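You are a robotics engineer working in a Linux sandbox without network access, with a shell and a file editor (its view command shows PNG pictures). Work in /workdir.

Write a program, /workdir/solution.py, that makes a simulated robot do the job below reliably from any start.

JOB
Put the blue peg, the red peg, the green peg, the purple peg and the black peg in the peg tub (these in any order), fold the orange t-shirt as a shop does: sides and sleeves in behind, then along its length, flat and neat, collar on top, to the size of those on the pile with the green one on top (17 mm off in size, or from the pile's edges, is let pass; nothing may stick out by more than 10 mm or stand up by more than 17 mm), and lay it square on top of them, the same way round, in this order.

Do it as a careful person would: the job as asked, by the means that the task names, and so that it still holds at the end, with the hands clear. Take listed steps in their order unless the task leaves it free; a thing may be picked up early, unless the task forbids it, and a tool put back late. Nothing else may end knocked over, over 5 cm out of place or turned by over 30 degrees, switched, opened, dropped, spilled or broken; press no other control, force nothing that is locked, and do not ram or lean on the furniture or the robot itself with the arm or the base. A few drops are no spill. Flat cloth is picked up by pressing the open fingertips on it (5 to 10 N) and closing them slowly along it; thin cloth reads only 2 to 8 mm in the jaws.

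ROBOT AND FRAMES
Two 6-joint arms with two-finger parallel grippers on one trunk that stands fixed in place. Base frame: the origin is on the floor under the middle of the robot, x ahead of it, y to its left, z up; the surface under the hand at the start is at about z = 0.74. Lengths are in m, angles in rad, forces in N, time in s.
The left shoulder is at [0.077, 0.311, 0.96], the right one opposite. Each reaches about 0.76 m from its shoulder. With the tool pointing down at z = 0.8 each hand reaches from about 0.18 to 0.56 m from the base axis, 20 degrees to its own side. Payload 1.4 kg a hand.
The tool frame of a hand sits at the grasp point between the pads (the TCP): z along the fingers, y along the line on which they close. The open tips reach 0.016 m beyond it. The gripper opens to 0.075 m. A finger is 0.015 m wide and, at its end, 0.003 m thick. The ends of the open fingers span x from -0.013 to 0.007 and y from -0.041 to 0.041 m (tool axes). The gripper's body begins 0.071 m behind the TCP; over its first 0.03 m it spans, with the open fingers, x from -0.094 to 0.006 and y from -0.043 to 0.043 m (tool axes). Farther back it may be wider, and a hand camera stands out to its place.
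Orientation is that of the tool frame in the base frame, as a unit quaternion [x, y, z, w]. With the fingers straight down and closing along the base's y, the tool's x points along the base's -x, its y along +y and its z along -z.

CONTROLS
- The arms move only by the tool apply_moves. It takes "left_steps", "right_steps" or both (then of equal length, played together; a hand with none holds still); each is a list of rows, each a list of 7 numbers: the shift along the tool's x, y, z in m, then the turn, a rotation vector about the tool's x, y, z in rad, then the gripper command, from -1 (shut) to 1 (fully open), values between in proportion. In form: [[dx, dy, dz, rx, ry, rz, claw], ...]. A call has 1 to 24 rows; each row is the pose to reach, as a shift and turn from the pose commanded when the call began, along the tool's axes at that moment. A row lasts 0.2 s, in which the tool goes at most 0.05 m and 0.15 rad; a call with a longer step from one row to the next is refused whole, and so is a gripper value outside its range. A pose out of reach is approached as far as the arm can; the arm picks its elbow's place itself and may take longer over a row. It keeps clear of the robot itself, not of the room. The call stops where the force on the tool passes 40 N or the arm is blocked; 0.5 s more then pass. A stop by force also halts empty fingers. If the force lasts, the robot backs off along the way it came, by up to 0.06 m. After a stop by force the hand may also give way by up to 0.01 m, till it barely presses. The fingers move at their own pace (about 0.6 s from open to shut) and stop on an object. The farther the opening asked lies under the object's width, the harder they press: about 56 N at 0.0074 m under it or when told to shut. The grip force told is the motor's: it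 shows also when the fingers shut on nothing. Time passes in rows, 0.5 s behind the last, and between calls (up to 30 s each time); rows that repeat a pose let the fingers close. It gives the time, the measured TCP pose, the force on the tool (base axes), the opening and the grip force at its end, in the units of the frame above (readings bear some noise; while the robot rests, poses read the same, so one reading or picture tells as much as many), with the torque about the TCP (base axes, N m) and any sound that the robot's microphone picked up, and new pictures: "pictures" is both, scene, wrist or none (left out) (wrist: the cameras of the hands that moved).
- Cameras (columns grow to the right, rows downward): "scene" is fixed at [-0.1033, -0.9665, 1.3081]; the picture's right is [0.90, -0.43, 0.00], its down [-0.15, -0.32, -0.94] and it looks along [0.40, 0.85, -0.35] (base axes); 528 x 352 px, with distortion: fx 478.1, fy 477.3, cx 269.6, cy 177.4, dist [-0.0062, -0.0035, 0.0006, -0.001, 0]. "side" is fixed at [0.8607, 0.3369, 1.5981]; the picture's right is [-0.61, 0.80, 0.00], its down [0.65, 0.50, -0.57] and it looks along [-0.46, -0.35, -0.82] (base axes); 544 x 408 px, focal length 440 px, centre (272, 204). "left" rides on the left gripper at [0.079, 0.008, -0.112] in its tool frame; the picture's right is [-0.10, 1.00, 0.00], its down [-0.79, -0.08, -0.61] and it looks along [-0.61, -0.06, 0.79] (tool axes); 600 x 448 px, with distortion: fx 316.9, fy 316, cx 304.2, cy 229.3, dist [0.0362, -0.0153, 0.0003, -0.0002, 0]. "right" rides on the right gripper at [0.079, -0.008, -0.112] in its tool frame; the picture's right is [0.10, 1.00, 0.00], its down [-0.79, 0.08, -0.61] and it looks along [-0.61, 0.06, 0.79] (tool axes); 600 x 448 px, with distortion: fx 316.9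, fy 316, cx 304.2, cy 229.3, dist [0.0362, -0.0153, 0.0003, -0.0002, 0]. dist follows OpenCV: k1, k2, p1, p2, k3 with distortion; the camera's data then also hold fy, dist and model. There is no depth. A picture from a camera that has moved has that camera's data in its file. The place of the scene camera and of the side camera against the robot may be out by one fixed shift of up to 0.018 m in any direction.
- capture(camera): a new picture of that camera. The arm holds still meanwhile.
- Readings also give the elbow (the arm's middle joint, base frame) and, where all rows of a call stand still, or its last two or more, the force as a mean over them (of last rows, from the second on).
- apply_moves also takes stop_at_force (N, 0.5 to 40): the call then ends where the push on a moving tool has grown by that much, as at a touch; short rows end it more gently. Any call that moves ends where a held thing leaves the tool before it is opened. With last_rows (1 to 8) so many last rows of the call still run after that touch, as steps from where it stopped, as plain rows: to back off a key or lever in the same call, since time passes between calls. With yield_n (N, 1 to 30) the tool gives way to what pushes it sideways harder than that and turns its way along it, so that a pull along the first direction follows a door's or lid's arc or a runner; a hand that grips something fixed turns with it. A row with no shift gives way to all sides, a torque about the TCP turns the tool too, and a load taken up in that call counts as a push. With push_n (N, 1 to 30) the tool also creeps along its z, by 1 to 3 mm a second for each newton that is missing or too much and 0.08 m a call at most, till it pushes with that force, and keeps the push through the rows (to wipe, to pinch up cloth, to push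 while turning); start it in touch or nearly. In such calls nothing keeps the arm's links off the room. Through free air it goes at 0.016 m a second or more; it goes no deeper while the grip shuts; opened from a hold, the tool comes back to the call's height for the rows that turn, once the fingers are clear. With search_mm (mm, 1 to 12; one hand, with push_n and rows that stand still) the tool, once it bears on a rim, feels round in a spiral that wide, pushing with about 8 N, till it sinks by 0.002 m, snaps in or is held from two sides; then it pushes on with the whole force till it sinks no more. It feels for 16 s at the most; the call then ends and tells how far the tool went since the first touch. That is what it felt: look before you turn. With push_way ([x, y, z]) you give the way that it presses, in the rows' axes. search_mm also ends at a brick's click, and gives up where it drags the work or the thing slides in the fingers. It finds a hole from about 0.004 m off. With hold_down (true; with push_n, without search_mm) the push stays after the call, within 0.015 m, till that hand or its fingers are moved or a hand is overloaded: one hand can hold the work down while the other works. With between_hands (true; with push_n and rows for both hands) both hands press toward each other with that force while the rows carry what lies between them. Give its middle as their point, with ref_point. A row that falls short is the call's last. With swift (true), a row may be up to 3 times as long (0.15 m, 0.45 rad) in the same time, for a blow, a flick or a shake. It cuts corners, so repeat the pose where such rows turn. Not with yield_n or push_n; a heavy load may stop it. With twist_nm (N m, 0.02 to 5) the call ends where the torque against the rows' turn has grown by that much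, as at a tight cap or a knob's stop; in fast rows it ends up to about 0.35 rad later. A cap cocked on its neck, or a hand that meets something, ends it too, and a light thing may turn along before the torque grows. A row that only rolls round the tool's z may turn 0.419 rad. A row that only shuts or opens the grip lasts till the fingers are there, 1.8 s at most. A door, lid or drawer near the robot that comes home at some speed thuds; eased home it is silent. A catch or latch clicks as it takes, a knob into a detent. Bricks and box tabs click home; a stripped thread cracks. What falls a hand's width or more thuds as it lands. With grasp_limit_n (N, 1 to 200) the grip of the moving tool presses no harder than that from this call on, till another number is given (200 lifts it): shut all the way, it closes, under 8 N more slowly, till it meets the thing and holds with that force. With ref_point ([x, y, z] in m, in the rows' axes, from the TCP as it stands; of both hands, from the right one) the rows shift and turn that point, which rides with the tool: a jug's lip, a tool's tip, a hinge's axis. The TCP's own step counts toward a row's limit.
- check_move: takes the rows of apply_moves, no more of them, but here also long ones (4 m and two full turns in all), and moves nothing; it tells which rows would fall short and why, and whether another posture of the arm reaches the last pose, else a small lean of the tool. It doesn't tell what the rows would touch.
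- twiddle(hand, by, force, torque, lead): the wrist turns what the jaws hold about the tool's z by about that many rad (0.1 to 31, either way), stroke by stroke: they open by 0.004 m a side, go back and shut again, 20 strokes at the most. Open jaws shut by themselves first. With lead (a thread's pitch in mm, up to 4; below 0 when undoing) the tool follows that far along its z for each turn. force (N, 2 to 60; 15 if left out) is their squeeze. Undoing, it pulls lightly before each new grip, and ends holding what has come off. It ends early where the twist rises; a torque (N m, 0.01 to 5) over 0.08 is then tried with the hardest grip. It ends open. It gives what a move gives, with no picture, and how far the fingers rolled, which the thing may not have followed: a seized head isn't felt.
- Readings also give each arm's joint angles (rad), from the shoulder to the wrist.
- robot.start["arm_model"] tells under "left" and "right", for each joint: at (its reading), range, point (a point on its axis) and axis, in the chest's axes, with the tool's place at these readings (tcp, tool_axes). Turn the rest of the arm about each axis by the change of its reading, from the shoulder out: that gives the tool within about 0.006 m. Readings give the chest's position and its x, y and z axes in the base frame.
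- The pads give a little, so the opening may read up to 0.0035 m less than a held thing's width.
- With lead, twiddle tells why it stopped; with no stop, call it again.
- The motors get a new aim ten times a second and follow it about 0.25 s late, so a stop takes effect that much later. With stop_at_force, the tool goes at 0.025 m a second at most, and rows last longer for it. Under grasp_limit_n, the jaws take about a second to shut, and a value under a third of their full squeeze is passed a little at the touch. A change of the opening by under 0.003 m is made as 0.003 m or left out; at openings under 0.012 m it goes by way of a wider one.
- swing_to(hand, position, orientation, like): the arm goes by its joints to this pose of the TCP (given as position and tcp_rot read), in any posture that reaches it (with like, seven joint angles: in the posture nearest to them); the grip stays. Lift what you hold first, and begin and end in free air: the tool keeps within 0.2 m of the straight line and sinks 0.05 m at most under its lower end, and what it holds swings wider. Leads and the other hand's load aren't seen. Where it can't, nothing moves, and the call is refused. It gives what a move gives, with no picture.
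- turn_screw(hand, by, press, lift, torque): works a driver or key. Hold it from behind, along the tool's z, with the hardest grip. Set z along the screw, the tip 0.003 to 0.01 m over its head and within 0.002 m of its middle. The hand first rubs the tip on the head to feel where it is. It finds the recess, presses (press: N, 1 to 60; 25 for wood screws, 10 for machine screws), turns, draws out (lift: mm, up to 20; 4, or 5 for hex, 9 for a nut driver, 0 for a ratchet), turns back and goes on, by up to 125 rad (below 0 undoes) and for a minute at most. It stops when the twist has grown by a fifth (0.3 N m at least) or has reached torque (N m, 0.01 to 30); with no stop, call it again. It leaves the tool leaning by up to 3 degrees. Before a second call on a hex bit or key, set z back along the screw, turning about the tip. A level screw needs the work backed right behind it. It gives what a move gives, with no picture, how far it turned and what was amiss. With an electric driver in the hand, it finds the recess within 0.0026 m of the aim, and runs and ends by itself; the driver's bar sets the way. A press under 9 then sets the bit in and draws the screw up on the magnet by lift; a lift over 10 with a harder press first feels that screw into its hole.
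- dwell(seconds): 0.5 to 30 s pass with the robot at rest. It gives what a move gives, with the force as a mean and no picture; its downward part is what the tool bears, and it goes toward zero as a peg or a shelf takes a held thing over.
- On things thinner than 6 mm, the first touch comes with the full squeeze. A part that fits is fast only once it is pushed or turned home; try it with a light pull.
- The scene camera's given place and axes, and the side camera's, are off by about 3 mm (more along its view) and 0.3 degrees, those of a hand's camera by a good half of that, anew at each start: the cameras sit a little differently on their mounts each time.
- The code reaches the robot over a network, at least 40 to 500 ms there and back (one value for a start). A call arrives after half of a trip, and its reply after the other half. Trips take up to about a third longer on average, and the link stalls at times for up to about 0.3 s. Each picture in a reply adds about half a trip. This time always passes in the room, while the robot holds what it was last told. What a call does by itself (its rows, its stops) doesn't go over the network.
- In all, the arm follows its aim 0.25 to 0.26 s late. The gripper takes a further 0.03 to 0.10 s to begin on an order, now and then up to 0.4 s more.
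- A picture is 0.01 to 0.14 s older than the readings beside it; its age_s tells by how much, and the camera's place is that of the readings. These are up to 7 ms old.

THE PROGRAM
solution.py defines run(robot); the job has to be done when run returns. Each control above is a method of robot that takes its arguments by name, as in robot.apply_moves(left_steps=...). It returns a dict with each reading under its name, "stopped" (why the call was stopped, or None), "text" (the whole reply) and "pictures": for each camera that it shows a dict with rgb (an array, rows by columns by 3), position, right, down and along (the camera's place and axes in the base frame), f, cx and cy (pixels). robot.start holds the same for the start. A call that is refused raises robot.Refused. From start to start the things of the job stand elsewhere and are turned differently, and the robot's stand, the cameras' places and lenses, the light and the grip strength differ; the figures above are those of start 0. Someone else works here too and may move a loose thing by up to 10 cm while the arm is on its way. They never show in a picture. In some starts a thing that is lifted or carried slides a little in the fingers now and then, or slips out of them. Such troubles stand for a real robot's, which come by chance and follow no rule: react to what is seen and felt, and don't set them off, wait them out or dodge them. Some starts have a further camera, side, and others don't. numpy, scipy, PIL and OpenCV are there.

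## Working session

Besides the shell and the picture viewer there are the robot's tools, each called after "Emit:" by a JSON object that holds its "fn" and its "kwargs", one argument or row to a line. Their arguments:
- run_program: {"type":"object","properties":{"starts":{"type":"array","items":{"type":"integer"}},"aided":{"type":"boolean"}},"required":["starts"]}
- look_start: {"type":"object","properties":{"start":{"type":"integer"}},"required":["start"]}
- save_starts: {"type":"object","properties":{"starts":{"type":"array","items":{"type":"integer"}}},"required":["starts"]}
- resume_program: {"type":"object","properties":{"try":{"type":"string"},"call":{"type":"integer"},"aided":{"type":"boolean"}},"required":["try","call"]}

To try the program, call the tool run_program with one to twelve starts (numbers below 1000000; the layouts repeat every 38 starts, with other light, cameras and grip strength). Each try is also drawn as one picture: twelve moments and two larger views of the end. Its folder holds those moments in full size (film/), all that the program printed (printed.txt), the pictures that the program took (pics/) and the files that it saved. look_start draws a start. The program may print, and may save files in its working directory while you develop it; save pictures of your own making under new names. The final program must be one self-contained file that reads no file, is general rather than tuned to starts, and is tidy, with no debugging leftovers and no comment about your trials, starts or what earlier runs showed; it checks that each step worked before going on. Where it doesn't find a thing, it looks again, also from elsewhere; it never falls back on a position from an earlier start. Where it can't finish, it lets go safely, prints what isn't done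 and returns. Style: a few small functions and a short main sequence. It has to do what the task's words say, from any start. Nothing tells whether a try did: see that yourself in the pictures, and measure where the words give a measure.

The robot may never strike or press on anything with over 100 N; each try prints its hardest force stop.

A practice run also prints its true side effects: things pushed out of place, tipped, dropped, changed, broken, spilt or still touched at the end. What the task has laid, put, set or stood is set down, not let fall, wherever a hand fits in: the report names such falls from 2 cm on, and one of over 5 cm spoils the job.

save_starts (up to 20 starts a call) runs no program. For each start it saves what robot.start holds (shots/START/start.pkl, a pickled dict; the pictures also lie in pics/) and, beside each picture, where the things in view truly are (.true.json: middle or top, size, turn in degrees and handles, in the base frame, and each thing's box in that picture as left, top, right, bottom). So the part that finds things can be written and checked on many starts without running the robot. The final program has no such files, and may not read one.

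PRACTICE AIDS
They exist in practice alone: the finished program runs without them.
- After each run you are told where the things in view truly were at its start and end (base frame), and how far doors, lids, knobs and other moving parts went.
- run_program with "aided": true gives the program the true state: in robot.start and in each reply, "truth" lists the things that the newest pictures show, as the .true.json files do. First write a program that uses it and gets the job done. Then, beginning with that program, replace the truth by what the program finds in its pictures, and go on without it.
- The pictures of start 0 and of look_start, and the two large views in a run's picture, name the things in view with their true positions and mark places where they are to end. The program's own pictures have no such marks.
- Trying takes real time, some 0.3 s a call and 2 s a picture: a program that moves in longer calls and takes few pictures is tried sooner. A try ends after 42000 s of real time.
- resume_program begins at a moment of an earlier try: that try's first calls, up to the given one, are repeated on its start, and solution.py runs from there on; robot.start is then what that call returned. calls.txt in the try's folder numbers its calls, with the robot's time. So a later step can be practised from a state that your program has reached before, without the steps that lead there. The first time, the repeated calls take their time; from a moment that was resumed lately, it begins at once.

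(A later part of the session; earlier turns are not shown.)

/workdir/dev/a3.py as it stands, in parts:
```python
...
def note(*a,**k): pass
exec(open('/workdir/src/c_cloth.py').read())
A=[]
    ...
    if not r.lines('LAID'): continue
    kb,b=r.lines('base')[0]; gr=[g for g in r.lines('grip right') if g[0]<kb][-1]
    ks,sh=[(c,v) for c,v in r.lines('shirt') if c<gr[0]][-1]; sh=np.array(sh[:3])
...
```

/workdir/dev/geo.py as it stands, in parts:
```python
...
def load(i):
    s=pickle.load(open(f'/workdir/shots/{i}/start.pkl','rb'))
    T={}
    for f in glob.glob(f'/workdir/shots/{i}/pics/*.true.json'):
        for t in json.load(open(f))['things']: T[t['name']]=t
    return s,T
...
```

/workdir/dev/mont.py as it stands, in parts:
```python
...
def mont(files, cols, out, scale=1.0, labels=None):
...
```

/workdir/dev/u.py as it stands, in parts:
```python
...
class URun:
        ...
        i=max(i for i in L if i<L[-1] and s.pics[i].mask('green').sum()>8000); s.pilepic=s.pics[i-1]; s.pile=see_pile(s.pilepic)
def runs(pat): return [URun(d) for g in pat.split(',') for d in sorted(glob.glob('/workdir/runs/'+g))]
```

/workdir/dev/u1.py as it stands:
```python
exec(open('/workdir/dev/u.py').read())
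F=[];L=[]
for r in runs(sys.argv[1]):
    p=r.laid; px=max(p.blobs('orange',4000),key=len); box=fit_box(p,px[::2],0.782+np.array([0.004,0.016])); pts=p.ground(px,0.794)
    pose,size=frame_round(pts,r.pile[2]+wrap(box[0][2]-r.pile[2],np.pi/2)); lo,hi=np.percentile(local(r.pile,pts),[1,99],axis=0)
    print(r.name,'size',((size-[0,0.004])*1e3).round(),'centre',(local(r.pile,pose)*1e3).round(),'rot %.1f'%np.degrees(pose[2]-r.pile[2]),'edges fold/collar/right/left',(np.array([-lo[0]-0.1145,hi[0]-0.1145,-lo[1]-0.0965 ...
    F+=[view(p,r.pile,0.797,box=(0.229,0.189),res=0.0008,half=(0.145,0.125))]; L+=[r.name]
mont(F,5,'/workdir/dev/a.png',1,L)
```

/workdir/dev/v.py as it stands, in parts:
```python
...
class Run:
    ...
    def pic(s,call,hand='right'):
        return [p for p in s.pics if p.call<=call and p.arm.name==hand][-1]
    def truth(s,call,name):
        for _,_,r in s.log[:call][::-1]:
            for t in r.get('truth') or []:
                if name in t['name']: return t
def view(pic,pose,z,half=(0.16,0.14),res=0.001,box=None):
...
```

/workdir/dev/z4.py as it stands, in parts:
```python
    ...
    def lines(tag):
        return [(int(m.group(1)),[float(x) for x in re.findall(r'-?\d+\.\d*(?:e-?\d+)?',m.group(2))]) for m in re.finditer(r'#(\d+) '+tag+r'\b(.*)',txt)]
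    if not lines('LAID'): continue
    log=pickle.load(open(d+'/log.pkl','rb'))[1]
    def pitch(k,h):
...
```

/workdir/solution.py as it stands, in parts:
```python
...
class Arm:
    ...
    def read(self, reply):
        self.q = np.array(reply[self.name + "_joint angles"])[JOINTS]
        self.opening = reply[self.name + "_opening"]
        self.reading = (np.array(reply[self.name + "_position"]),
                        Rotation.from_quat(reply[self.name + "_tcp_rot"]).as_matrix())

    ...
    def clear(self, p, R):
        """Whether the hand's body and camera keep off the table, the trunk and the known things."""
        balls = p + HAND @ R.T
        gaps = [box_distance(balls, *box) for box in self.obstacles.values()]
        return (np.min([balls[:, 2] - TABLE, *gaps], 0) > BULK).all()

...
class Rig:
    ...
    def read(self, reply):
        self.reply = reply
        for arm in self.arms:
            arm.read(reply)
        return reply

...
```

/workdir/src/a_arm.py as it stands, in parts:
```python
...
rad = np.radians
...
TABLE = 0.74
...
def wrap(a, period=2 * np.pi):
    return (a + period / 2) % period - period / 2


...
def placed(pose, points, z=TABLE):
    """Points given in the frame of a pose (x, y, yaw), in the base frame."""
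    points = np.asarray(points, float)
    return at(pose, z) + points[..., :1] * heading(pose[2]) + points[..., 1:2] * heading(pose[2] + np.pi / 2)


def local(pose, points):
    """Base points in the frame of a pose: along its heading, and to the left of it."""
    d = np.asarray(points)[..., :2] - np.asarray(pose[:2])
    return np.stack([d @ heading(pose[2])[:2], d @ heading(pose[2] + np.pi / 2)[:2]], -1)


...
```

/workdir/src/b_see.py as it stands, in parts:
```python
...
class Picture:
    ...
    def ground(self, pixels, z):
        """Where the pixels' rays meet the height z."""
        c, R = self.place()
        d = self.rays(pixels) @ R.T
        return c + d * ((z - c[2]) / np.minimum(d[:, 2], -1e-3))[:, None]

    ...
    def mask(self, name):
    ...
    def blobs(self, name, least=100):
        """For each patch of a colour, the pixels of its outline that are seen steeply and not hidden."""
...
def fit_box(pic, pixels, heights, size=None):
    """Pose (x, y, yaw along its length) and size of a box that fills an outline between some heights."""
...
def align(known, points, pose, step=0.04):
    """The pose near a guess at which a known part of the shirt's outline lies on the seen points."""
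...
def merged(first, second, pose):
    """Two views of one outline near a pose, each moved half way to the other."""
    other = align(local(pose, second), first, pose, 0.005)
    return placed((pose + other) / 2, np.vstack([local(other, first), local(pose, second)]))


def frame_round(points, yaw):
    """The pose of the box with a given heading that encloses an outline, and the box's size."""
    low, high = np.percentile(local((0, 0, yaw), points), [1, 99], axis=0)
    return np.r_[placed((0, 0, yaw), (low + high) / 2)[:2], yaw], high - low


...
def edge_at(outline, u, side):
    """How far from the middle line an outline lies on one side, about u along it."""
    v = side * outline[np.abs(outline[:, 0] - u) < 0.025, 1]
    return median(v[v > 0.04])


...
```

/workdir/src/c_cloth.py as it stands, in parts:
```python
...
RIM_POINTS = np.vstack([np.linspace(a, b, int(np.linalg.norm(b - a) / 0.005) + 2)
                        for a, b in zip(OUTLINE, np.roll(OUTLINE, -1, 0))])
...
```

View /workdir/dev/a.png

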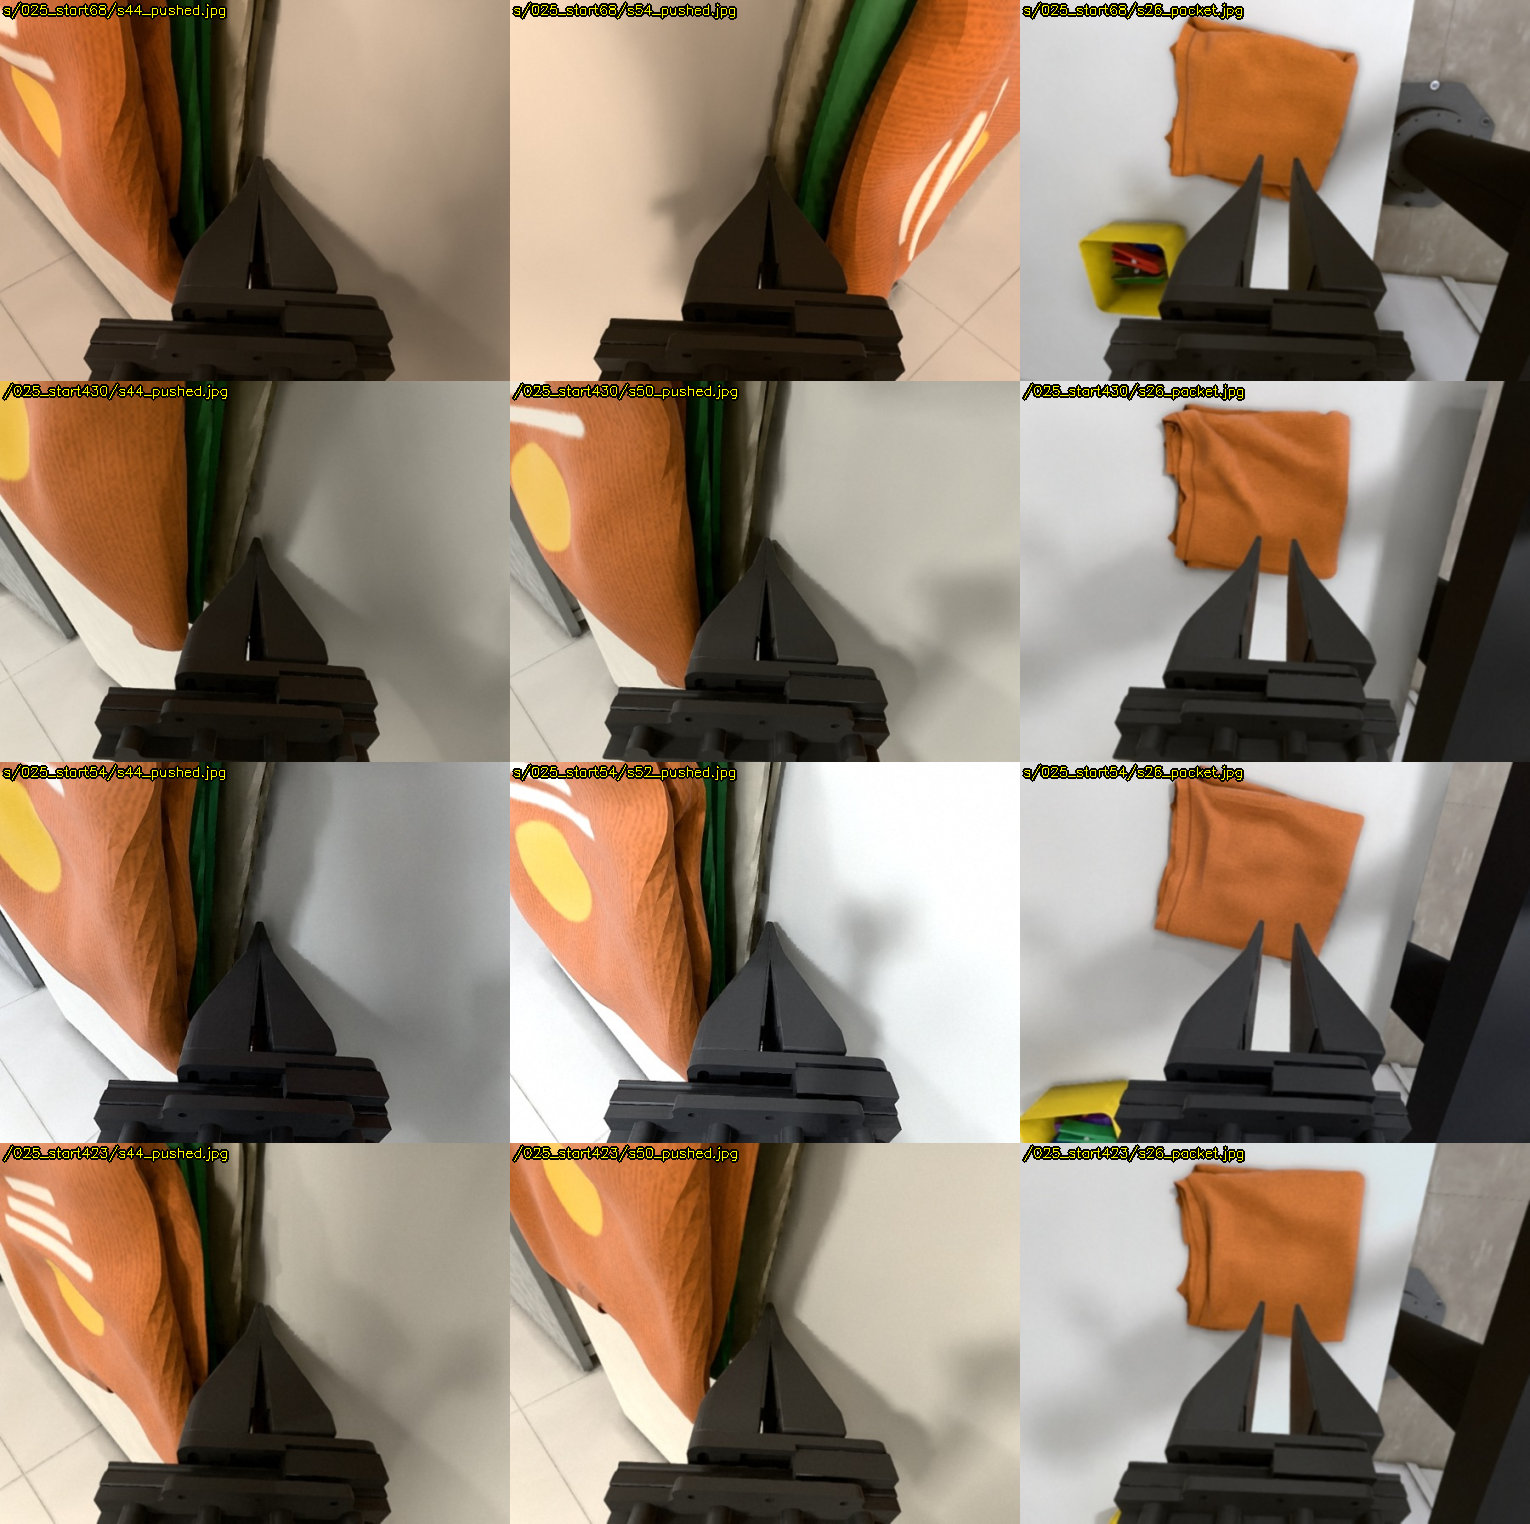

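```bash
uptime; ps aux --sort=-%cpu | head -6 | cut -c1-200; cat /tmp/bash_jobs.1000/23b113b06612/stdout /tmp/bash_jobs.1000/23b113b06612/stderr; free -m; ls /workdir/runs/026*/cal.pkl
```

```text
 10:08:33 up 1 day, 17:41,  0 users,  load average: 3.94, 3.49, 2.16
USER       PID %CPU %MEM    VSZ   RSS TTY      STAT START   TIME COMMAND
agent    21486 13.6  0.0   7112  2220 ?        R    10:08   0:07 ps aux --sort=-%cpu
root        51  0.5  0.0      0     0 ?        R    Dec29  13:28 [kswapd0]
root         1  0.4  0.3  69140 15544 ?        S<Ll Dec29  11:07 /process_api --firecracker-init --addr 0.0.0.0:2024 --max-ws-buffer-size 32768 --block-local-connections --log-vsock-port 5002 --contro
               total        used        free      shared  buff/cache   available
Mem:            3984        3903          80          13          67          80
Swap:              0           0           0
/workdir/runs/026_start512/cal.pkl
/workdir/runs/026_start513/cal.pkl
/workdir/runs/026_start514/cal.pkl
/workdir/runs/026_start515/cal.pkl
/workdir/runs/026_start516/cal.pkl
/workdir/runs/026_start517/cal.pkl
/workdir/runs/026_start518/cal.pkl
/workdir/runs/026_start519/cal.pkl
/workdir/runs/026_start520/cal.pkl
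/workdir/runs/026_start521/cal.pkl
```

```bash
kill -- -$(cat /tmp/bash_jobs.1000/23b113b06612/pid); sleep 3; cd /workdir; python3 - <<'E'
s=open('dev/u.py').read()
s=s.replace("def runs(pat): return [URun(d) for g in pat.split(',') for d in sorted(glob.glob('/workdir/runs/'+g))]","""def runs(pat):
    import gc
    for g in pat.split(','):
        for d in sorted(glob.glob('/workdir/runs/'+g)):
            r=URun(d); yield r; r.__dict__.clear(); gc.collect()""")
open('dev/u.py','w').write(s)
E
time timeout 200 python3 dev/u1.py '026*'; stat -c '%y %n' runs/026*/calls.txt runs/026*/solution.py | sort | cut -c12-19,36- | sed -n '1p;12,24p'
```

```text
026_512 size [227. 200.] centre [5. 2.] rot 1.5 edges fold/collar/right/left [-6.  4.  1. 10.]
026_513 size [224. 190.] centre [-8.  7.] rot 1.0 edges fold/collar/right/left [  5. -11.  -8.   8.]
026_514 size [232. 185.] centre [2. 1.] rot -0.7 edges fold/collar/right/left [ 0.  4. -4. -1.]
026_515 size [226. 185.] centre [ 3. 10.] rot 1.8 edges fold/collar/right/left [ -3.   1. -11.  10.]
026_516 size [226. 209.] centre [9. 6.] rot -2.6 edges fold/collar/right/left [-9.  8.  8. 13.]
026_517 size [224. 186.] centre [1. 4.] rot 0.2 edges fold/collar/right/left [-3. -2. -6.  3.]
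026_518 size [228. 200.] centre [-3. -2.] rot -0.2 edges fold/collar/right/left [ 3. -4.  8.  3.]
026_519 size [220. 184.] centre [-1.  0.] rot 2.9 edges fold/collar/right/left [-1. -5. -7. -1.]
026_520 size [225. 188.] centre [-6.  5.] rot 1.0 edges fold/collar/right/left [ 3. -8. -7.  5.]
026_521 size [242. 186.] centre [-12.   2.] rot -2.4 edges fold/collar/right/left [20. -5. -5.  4.]
026_522 size [228. 193.] centre [-2.  1.] rot -1.3 edges fold/collar/right/left [ 2. -2.  3.  4.]
026_523 size [213. 171.] centre [-6. -1.] rot -2.3 edges fold/collar/right/left [ -0. -13.  -4.  -8.]
00:00:00 runs/026_start512/calls.txt
00:00:00 runs/026_start523/calls.txt
06:27:27 runs/026_start519/solution.py
06:27:30 runs/026_start515/solution.py
06:27:30 runs/026_start516/solution.py
06:27:30 runs/026_start520/solution.py
06:27:30 runs/026_start522/solution.py
06:27:31 runs/026_start523/solution.py
06:28:11 runs/026_start514/solution.py
06:28:17 runs/026_start518/solution.py
06:28:17 runs/026_start512/solution.py
06:28:18 runs/026_start517/solution.py
06:28:18 runs/026_start521/solution.py
06:28:20 runs/026_start513/solution.py
real	0m31.989s
user	0m32.939s
sys	0m1.038s
```

View /workdir/dev/a.png

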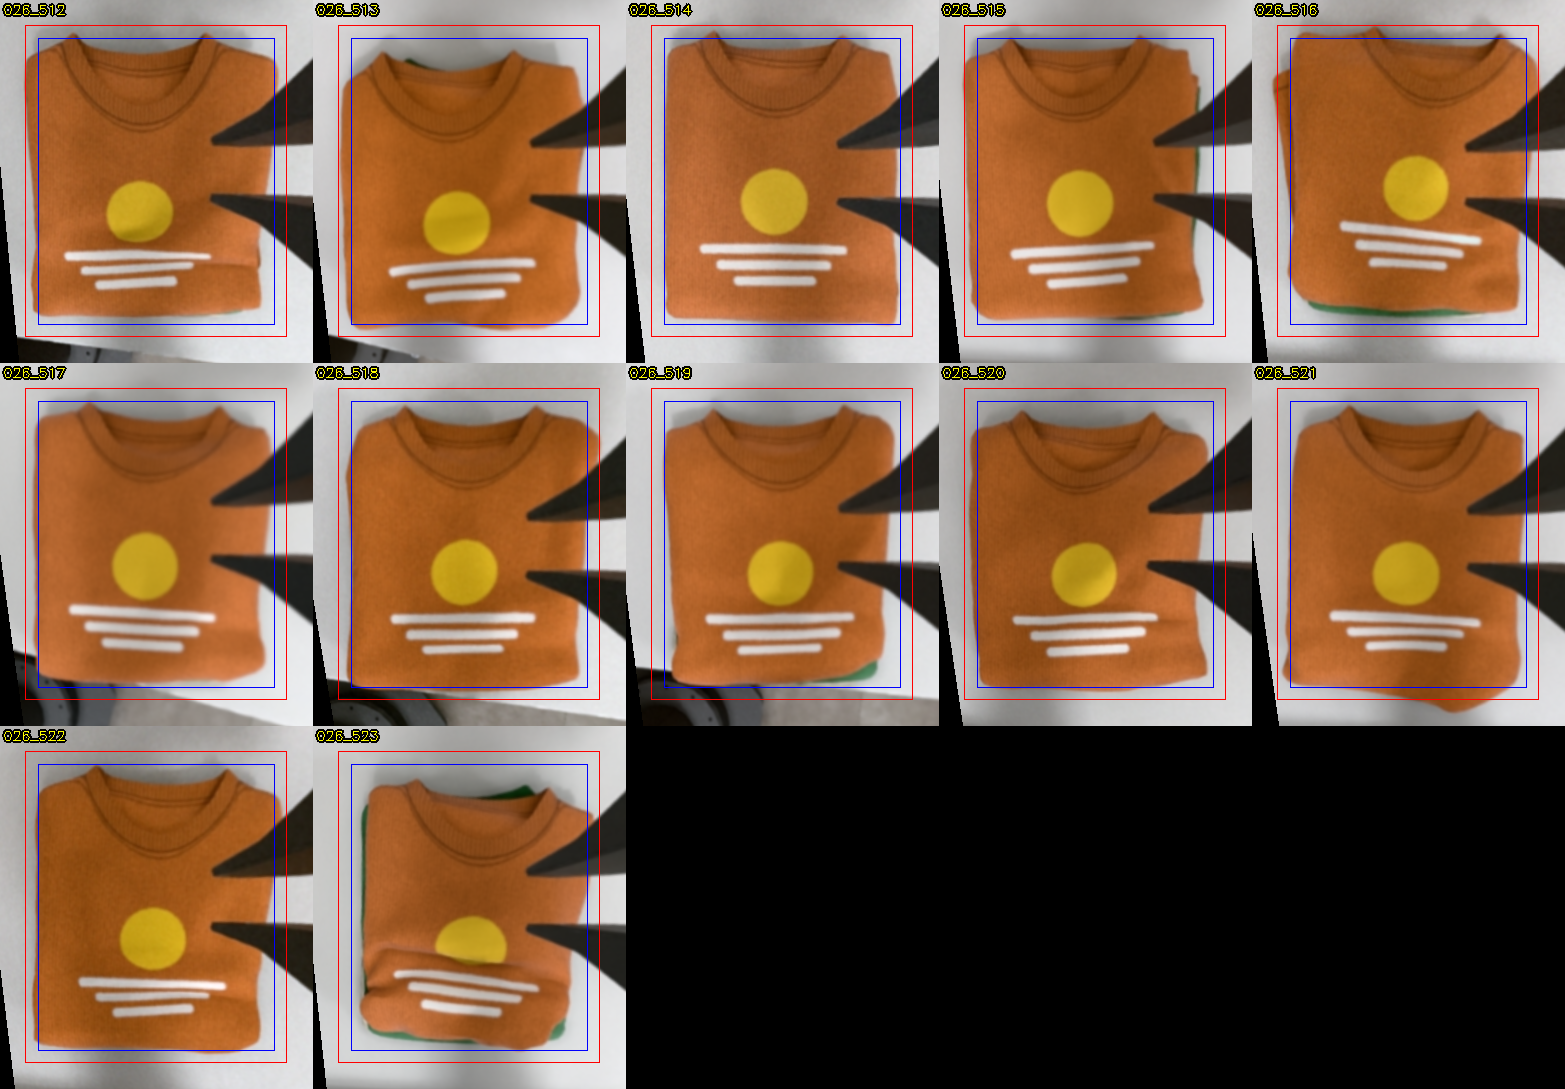

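```bash
cd /workdir; for d in runs/026*; do ls -l --time-style=full-iso $d/pics | awk '{print $7}' | sort | tail -1 | cut -c1-8; done | tr '\n' ' '; stat -c '%y %z %n' runs/026*/film.png | cut -c12-19,47-55,72-
```

```text
00:00:00 00:00:00 00:00:00 00:00:00 00:00:00 00:00:00 00:00:00 00:00:00 00:00:00 00:00:00 00:00:00 00:00:00 00:00:00 08:15:52 runs/026_start512/film.png
00:00:00 08:11:25 runs/026_start513/film.png
00:00:00 08:08:04 runs/026_start514/film.png
00:00:00 08:05:49 runs/026_start515/film.png
00:00:00 08:11:23 runs/026_start516/film.png
00:00:00 08:12:51 runs/026_start517/film.png
00:00:00 08:11:05 runs/026_start518/film.png
00:00:00 08:23:00 runs/026_start519/film.png
00:00:00 08:21:26 runs/026_start520/film.png
00:00:00 08:09:19 runs/026_start521/film.png
00:00:00 08:18:04 runs/026_start522/film.png
00:00:00 08:17:30 runs/026_start523/film.png
```

```bash
cd /workdir; cat > dev/u2.py <<'E'
exec(open('/workdir/dev/u.py').read())
F=[];L=[]
for r in runs(sys.argv[1]):
    # left pictures: hem hover, pile probe, fold hover
    probe=max(i for i in r.L if i<r.L[-1] and r.pics[i].mask('green').sum()>8000); hem=max(i for i in r.L if i<probe)
    for i in (hem-3,hem-1,hem,hem+1,hem+2,r.L[-1]-2,r.L[-1]-1,r.L[-1]):
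        F+=[r.pics[i].rgb[...,::-1].copy()]; L+=['%s #%d %s'%(r.name,r.pics[i].call,r.pics[i].arm.name)]
mont(F,4,'/workdir/dev/a.png',0.64,L)
E
timeout 100 python3 dev/u2.py '026*516,026*521,026*523'
```

```text
(no output)
```

View /workdir/dev/a.png

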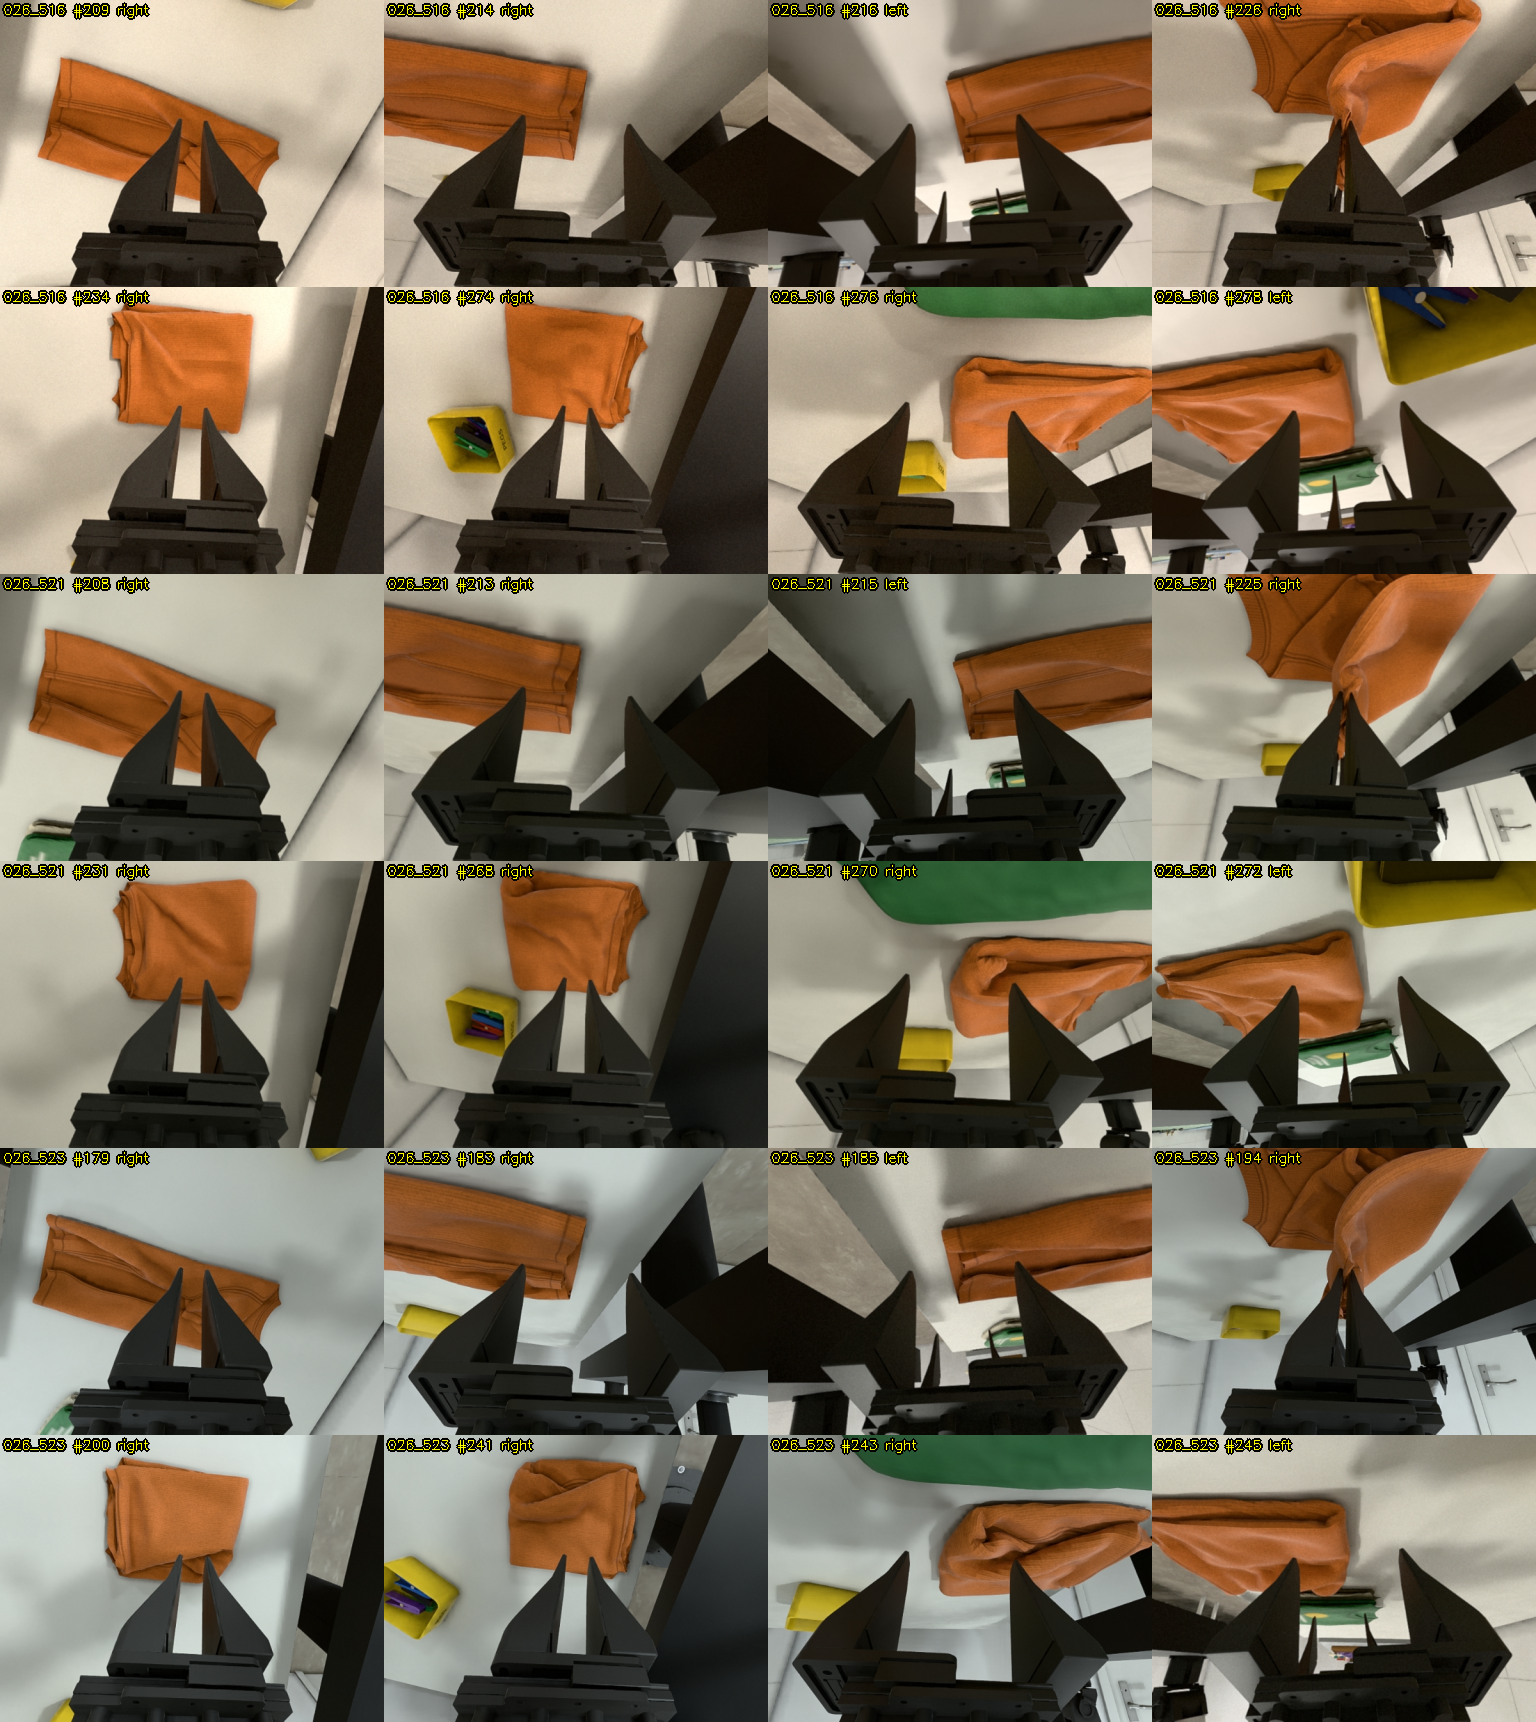

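```bash
cd /workdir; cat > dev/u3.py <<'E'
exec(open('/workdir/dev/u.py').read())
def note(*a,**k): pass
exec(open('/workdir/src/c_cloth.py').read())
import gc
OUT=[]
def chamfer(o):
    lo,hi=np.percentile(o,[1,99],axis=0)
    return [np.min((o[:,0]-lo[0])+(hi[1]-o[:,1]))*1e3,np.min((o[:,0]-lo[0])+(o[:,1]-lo[1]))*1e3]
def packet(p,yaw,z):
    px=max(p.blobs('orange',4000),key=len); box=fit_box(p,px[::2],z+np.array([0.004,0.016])); pts=p.ground(px,z+0.012)
    pose,size=frame_round(pts,yaw+wrap(box[0][2]-yaw,np.pi/2)); return pose,size,local(pose,pts)
for d in sorted(sum((glob.glob('/workdir/runs/'+g) for g in sys.argv[1].split(',')),[])):
    if os.path.exists(d+'/log.pkl'):
        r=Run(d.split('/')[-1])
        if not r.lines('LAID'): continue
        kb=r.lines('base')[0][0]; gr=[g for g in r.lines('grip right') if g[0]<kb][-1]
        ks,sh=[(c,v) for c,v in r.lines('shirt') if c<gr[0]][-1]; sh=np.array(sh[:3]); pics=[p for p in r.pics if p.call<=ks and p.arm.name=='right'][-2:]
        P=r.lines('packet'); pk=r.pic(P[0][0]); c=r.lines('LAID')[0][0]; laid=r.pic(c); pile=np.array([v for k,v in r.lines('pile') if k<c][-1][:3])
        tops=[r.truth(k,'orange')['top_z']*1e3 for k in(ks,P[0][0],c)]; tops=[tops[0]-740,tops[1]-740,tops[2]-782]
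    else:
        r=URun(d); probe=max(i for i in r.L if i<r.L[-1] and r.pics[i].mask('green').sum()>8000); hem=max(i for i in r.L if i<probe)
        pics=r.pics[hem-3:hem-1]; pts=np.vstack([p.ground(p.cloth,0.744) for p in pics]); (x,y),sd,t=cv2.minAreaRect((pts[:,:2]*1000).astype(np.float32))
        yaw=wrap(rad(t),np.pi/2); q=local((x/1e3,y/1e3,yaw),pts); sh=np.r_[placed((x/1e3,y/1e3,yaw),(np.percentile(q[:,0],3),0))[:2],yaw]
        kn=np.vstack([RIM_POINTS[(np.abs(RIM_POINTS[:,1])<0.08)]]); sh=align(kn,pts,sh,0.01)
        pk=r.pics[hem+2]; laid=r.laid; pile=r.pile; tops=[np.nan]*3
    pts=merged(*(p.ground(p.cloth,TABLE+0.004) for p in pics),sh); o=local(sh,pts)
    R,Lf=(np.array([edge_at(o,u,s) for u in(0.04,0.13,0.22,0.31,0.39)])*1e3 for s in(-1,1))
    pp,ps,po=packet(pk,sh[2],TABLE); lp,ls,lo=packet(laid,pile[2],0.782)
    OUT.append(dict(name=r.name,R=R,L=Lf,tops=tops,ps=ps*1e3,ls=ls*1e3,pc=chamfer(po),lc=chamfer(lo),sh=sh,edges=np.percentile(local(pile,placed(lp,lo)),[1,99],axis=0)*1e3,
        strip=view(pics[0],np.r_[placed(sh,(0.22,0))[:2],sh[2]],0.748,half=(0.245,0.115),res=0.0014),pk=view(pk,pp,0.752,half=(0.13,0.115),res=0.0014),laid=view(laid,pile,0.797,half=(0.135,0.115),res=0.0014)))
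    r.__dict__.clear(); del r,pics,pk,laid; gc.collect()
pickle.dump(OUT,open(sys.argv[2],'wb'))
E
(timeout 250 python3 dev/u3.py '022*,023*,024*' /tmp/A.pkl & timeout 250 python3 dev/u3.py '025*,026*' /tmp/B.pkl; wait)
cat > dev/u4.py <<'E'
import pickle,sys,numpy as np; sys.path.insert(0,'/workdir/dev'); from mont import mont
np.set_printoptions(precision=2,suppress=True,linewidth=200)
A=pickle.load(open('/tmp/A.pkl','rb'))+pickle.load(open('/tmp/B.pkl','rb')); A.sort(key=lambda a:-a['lc'][1])
f=lambda v:' '.join('%3.0f'%x for x in v)
for a in A: print(a['name'].ljust(8),'R',f(a['R']),'L',f(a['L']),'W',f(a['R']+a['L']),'top',f(a['tops']),'ps',f(a['ps']),'ls',f(a['ls']),'pc',f(a['pc']),'lc',f(a['lc']))
S=A[:18]; mont([np.vstack([a['strip'],a['pk'],a['laid']]) for a in S],9,'/workdir/dev/a.png',1,[a['name'] for a in S])
E
python3 dev/u4.py
```

```text
022_216  R  93  90  88  90  95 L  75  80  81  77  74 W 169 170 168 166 169 top  39  48  38 ps 233 172 ls 214 179 pc  36   9 lc   9  41
025_68   R  94 100  98  96  98 L  91 105 101  95  87 W 185 205 198 192 185 top  28  42  41 ps 220 195 ls 235 194 pc  41  12 lc  28  37
026_519  R  91  94  92  98 106 L  81  85  83  76  66 W 172 180 175 175 172 top nan nan nan ps 217 185 ls 220 188 pc  29   7 lc   9  37
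023_245  R 102  96  85  87  92 L  66  79  85  83  82 W 168 174 169 170 174 top  30  48  38 ps 215 176 ls 225 186 pc  21   9 lc  17  35
025_422  R 106 100  95  95  98 L  88  94  96  89  91 W 193 194 191 185 189 top  31  37  31 ps 222 193 ls 231 216 pc  17  10 lc  18  32
023_263  R  93  99  98 100 103 L  92  95  92  82  72 W 184 194 190 182 175 top  27  50  37 ps 226 181 ls 228 192 pc  26   8 lc  12  32
026_523  R  87  91  92  90  90 L  82  84  83  86  90 W 169 174 174 177 180 top nan nan nan ps 213 182 ls 213 175 pc  42   3 lc  24  30
026_521  R  88  96  96  95  94 L  94  96  92  87  84 W 182 193 188 182 178 top nan nan nan ps 223 200 ls 242 190 pc  23  16 lc  23  30
024_60   R  94  94  92  89  89 L  77  82  84  83  86 W 172 176 176 172 175 top  35  48  38 ps 220 174 ls 228 201 pc  25   9 lc  29  29
022_227  R 100 100  93  92  95 L  86  79  78  75  72 W 186 180 170 167 167 top  35  37  30 ps 228 184 ls 239 190 pc  14  17 lc  24  29
026_518  R 108 103  95  90  92 L  74  86  89  88  86 W 181 188 184 178 177 top nan nan nan ps 219 192 ls 228 204 pc   7   9 lc  10  29
022_195  R  95  94  91  87  85 L  81  83  82  83  88 W 175 177 174 170 173 top  30  49  32 ps 225 182 ls 227 196 pc  13  11 lc  16  27
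026_512  R  98  94  89  85  89 L  82  90  96  97  99 W 180 184 185 182 187 top nan nan nan ps 219 188 ls 227 204 pc  23  11 lc  10  25
024_141  R  90  93  90  87  87 L  84  86  86  81  83 W 174 179 177 169 170 top  24  48  37 ps 218 181 ls 223 183 pc  22  16 lc  15  24
023_251  R  98  95  88  96 102 L  89  90  88  80  73 W 187 185 176 176 175 top  33  41  31 ps 216 185 ls 226 190 pc  38  13 lc  12  24
026_522  R  98 106  98  93  90 L  70  79  84  86  88 W 168 185 182 180 177 top nan nan nan ps 221 182 ls 228 197 pc  12   3 lc  11  24
022_224  R  93  93  88  90  94 L  91  93  88  84  80 W 184 186 176 174 174 top  26  42  33 ps 224 184 ls 230 189 pc  11   7 lc   7  24
025_54   R  97  98  95  96 101 L  89  96  97  93  87 W 186 195 192 189 188 top  24  42  37 ps 218 193 ls 221 206 pc  26   7 lc  22  24
026_513  R  94  96  93  94  96 L  85  95 100  94  89 W 179 191 193 189 185 top nan nan nan ps 211 190 ls 224 194 pc  13   9 lc  15  23
022_199  R 100  92  84  84  85 L  89  91  92  91  89 W 189 183 176 174 174 top  26  48  39 ps 215 189 ls 232 184 pc  26   9 lc  22  21
025_421  R 101 105 101  98  97 L  86  90  88  85  81 W 188 195 189 183 178 top  28  40  32 ps 218 185 ls 224 205 pc   0   7 lc  21  20
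024_68   R  95  97  95  99 103 L  94  96  92  81  72 W 189 193 187 180 175 top  29  39  35 ps 224 182 ls 224 197 pc  19  15 lc  25  20
024_229  R  88  90  86  80  74 L  95  95  93  94  94 W 183 185 179 174 168 top  27  38  32 ps 221 180 ls 230 188 pc   9   9 lc  18  20
026_517  R  98  95  88  87  89 L  80  92  98  97  93 W 177 187 185 185 182 top nan nan nan ps 216 185 ls 224 190 pc  39   9 lc  13  18
025_427  R 100  99  97 100 109 L  81  87  88  83  81 W 181 187 185 183 191 top  22  34  31 ps 220 195 ls 225 197 pc   9  11 lc  12  18
022_204  R  91  90  88  84  79 L  85  88  87  88  91 W 176 178 175 172 170 top  24  41  31 ps 218 182 ls 229 194 pc   7   7 lc  18  18
025_52   R  99 100  97  88  82 L  89  98  97  95  93 W 188 198 194 183 175 top  26  38  33 ps 224 197 ls 230 203 pc  14   9 lc  16  18
024_254  R  90  88  84  90  96 L  78  84  85  78  72 W 168 172 170 168 168 top  35  37  36 ps 222 174 ls 224 181 pc   9   3 lc  12  17
023_238  R  88  84  82  78  81 L  81  86  88  86  85 W 168 170 170 165 166 top  28  52  37 ps 218 169 ls 223 197 pc  24   6 lc  34  17
024_138  R  95  92  84  85  86 L  95 104 101  93  89 W 190 196 186 178 176 top  26  42  36 ps 223 186 ls 233 190 pc   5  21 lc  25  17
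023_229  R  88  88  84  84  84 L  89  93  92  89  91 W 177 181 176 174 175 top  24  38  33 ps 215 182 ls 232 190 pc   6  10 lc  17  17
026_520  R  97  96  91  91  94 L  77  91  97  94  92 W 173 187 188 185 185 top nan nan nan ps 220 188 ls 225 192 pc   1  12 lc  17  16
026_516  R  93  95  94  92  91 L  89  94  93  90  89 W 182 189 187 182 180 top nan nan nan ps 219 188 ls 226 213 pc   6  11 lc  38  16
025_423  R  97  99  97  96  98 L  94 100  98  94  91 W 191 199 195 190 190 top  24  34  28 ps 219 200 ls 218 210 pc   8  10 lc  16  16
023_249  R  91  90  86  78  70 L  85  88  86  89  98 W 176 178 172 167 168 top  30  43  33 ps 217 179 ls 227 183 pc   6  11 lc  17  16
022_218  R  99  92  82  83  86 L  91 100 102  96  90 W 190 191 184 179 176 top  29  46  34 ps 225 191 ls 237 203 pc  17  12 lc  31  16
022_222  R  94  93  88  84  82 L  83  85  87  89  90 W 177 178 175 173 172 top  37  43  44 ps 222 173 ls 235 180 pc  -2  16 lc  32  15
024_54   R 102  96  83  84  88 L  85  95  96  96  91 W 187 191 179 180 179 top  30  39  36 ps 220 188 ls 220 201 pc  15  21 lc  28  15
025_424  R 101 101  95 101 107 L  90  91  90  83  76 W 191 193 185 184 183 top  26  34  30 ps 224 195 ls 229 191 pc  10  10 lc   7  15
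024_46   R 103 101 100  93  91 L  86  85  83  81  80 W 189 186 183 174 171 top  31  40  34 ps 221 189 ls 226 197 pc   7  11 lc  19  15
024_238  R  97  96  90  94  98 L  75  79  78  77  77 W 172 175 168 170 174 top  32  44  35 ps 216 179 ls 225 183 pc  51  11 lc  22  15
022_209  R  93  91  87  90  92 L  98 101  92  89  83 W 190 192 179 178 176 top  29  37  34 ps 216 183 ls 227 199 pc  11  11 lc  32  14
023_233  R  95  95  93  88  85 L  95  92  87  84  83 W 190 186 180 172 168 top  32  37  34 ps 219 185 ls 232 195 pc  10   7 lc  20  14
023_230  R  95  96  94  88  88 L  90  91  89  88  85 W 185 188 183 176 173 top  31  33  35 ps 219 189 ls 230 189 pc  10  10 lc  11  14
025_430  R  96 102  99  95  92 L  91  94  92  92  94 W 187 196 192 187 185 top  26  44  40 ps 218 197 ls 229 188 pc  12  15 lc  16  13
024_45   R 100  99  94  88  82 L  80  84  84  84  93 W 180 183 178 171 176 top  27  43  37 ps 227 183 ls 233 179 pc   8  15 lc  18  12
023_416  R  91  95  94  90  88 L  73  74  77  77  78 W 164 170 170 167 166 top  35  42  42 ps 221 174 ls 227 174 pc  14  14 lc  30  12
024_53   R  95  95  91  85  80 L  81  85  85  85  88 W 176 180 176 170 168 top  24  40  33 ps 218 184 ls 235 180 pc   9   7 lc  29  12
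023_228  R 102 101  97 100 104 L  88  87  85  78  69 W 190 188 183 178 172 top  32  33  30 ps 226 193 ls 232 191 pc  11   8 lc  15  11
024_52   R  98 101  97  89  83 L  88  91  87  84  80 W 186 192 184 173 164 top  31  37  30 ps 218 192 ls 227 202 pc  15   8 lc  29  10
026_515  R  82  84  85  86  88 L  97  96  94  93  92 W 179 181 180 179 181 top nan nan nan ps 219 184 ls 226 189 pc   7  11 lc  14  10
022_201  R  95  96  94  95  98 L  98 100  95  85  77 W 193 196 189 180 176 top  26  35  33 ps 223 192 ls 238 204 pc   6   8 lc  20   9
025_429  R  98  97  95  96 101 L  91 101 100  94  92 W 189 197 195 190 193 top  25  35  31 ps 220 196 ls 229 198 pc  11  14 lc  17   9
023_252  R 100 105  98  98  99 L  84  88  86  78  72 W 184 192 184 176 170 top  27  34  33 ps 217 190 ls 225 182 pc   9   8 lc  16   9
025_60   R 105  98  92  87  91 L 100 103 101  99  98 W 205 201 193 186 189 top  27  33  33 ps 221 207 ls 226 204 pc   9  14 lc  15   8
025_418  R 102 103  99 103 108 L  91  95  93  82  72 W 193 198 191 185 180 top  38  33  33 ps 217 201 ls 221 193 pc   6  12 lc  12   8
022_190  R  97 102  98 100 101 L  90  90  87  79  70 W 187 192 185 179 172 top  28  35  35 ps 232 191 ls 244 189 pc   8   8 lc  15   6
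026_514  R  92  91  89  87  89 L  90  95  96  94  92 W 182 186 185 182 181 top nan nan nan ps 221 194 ls 232 189 pc   5  10 lc  11   4
```

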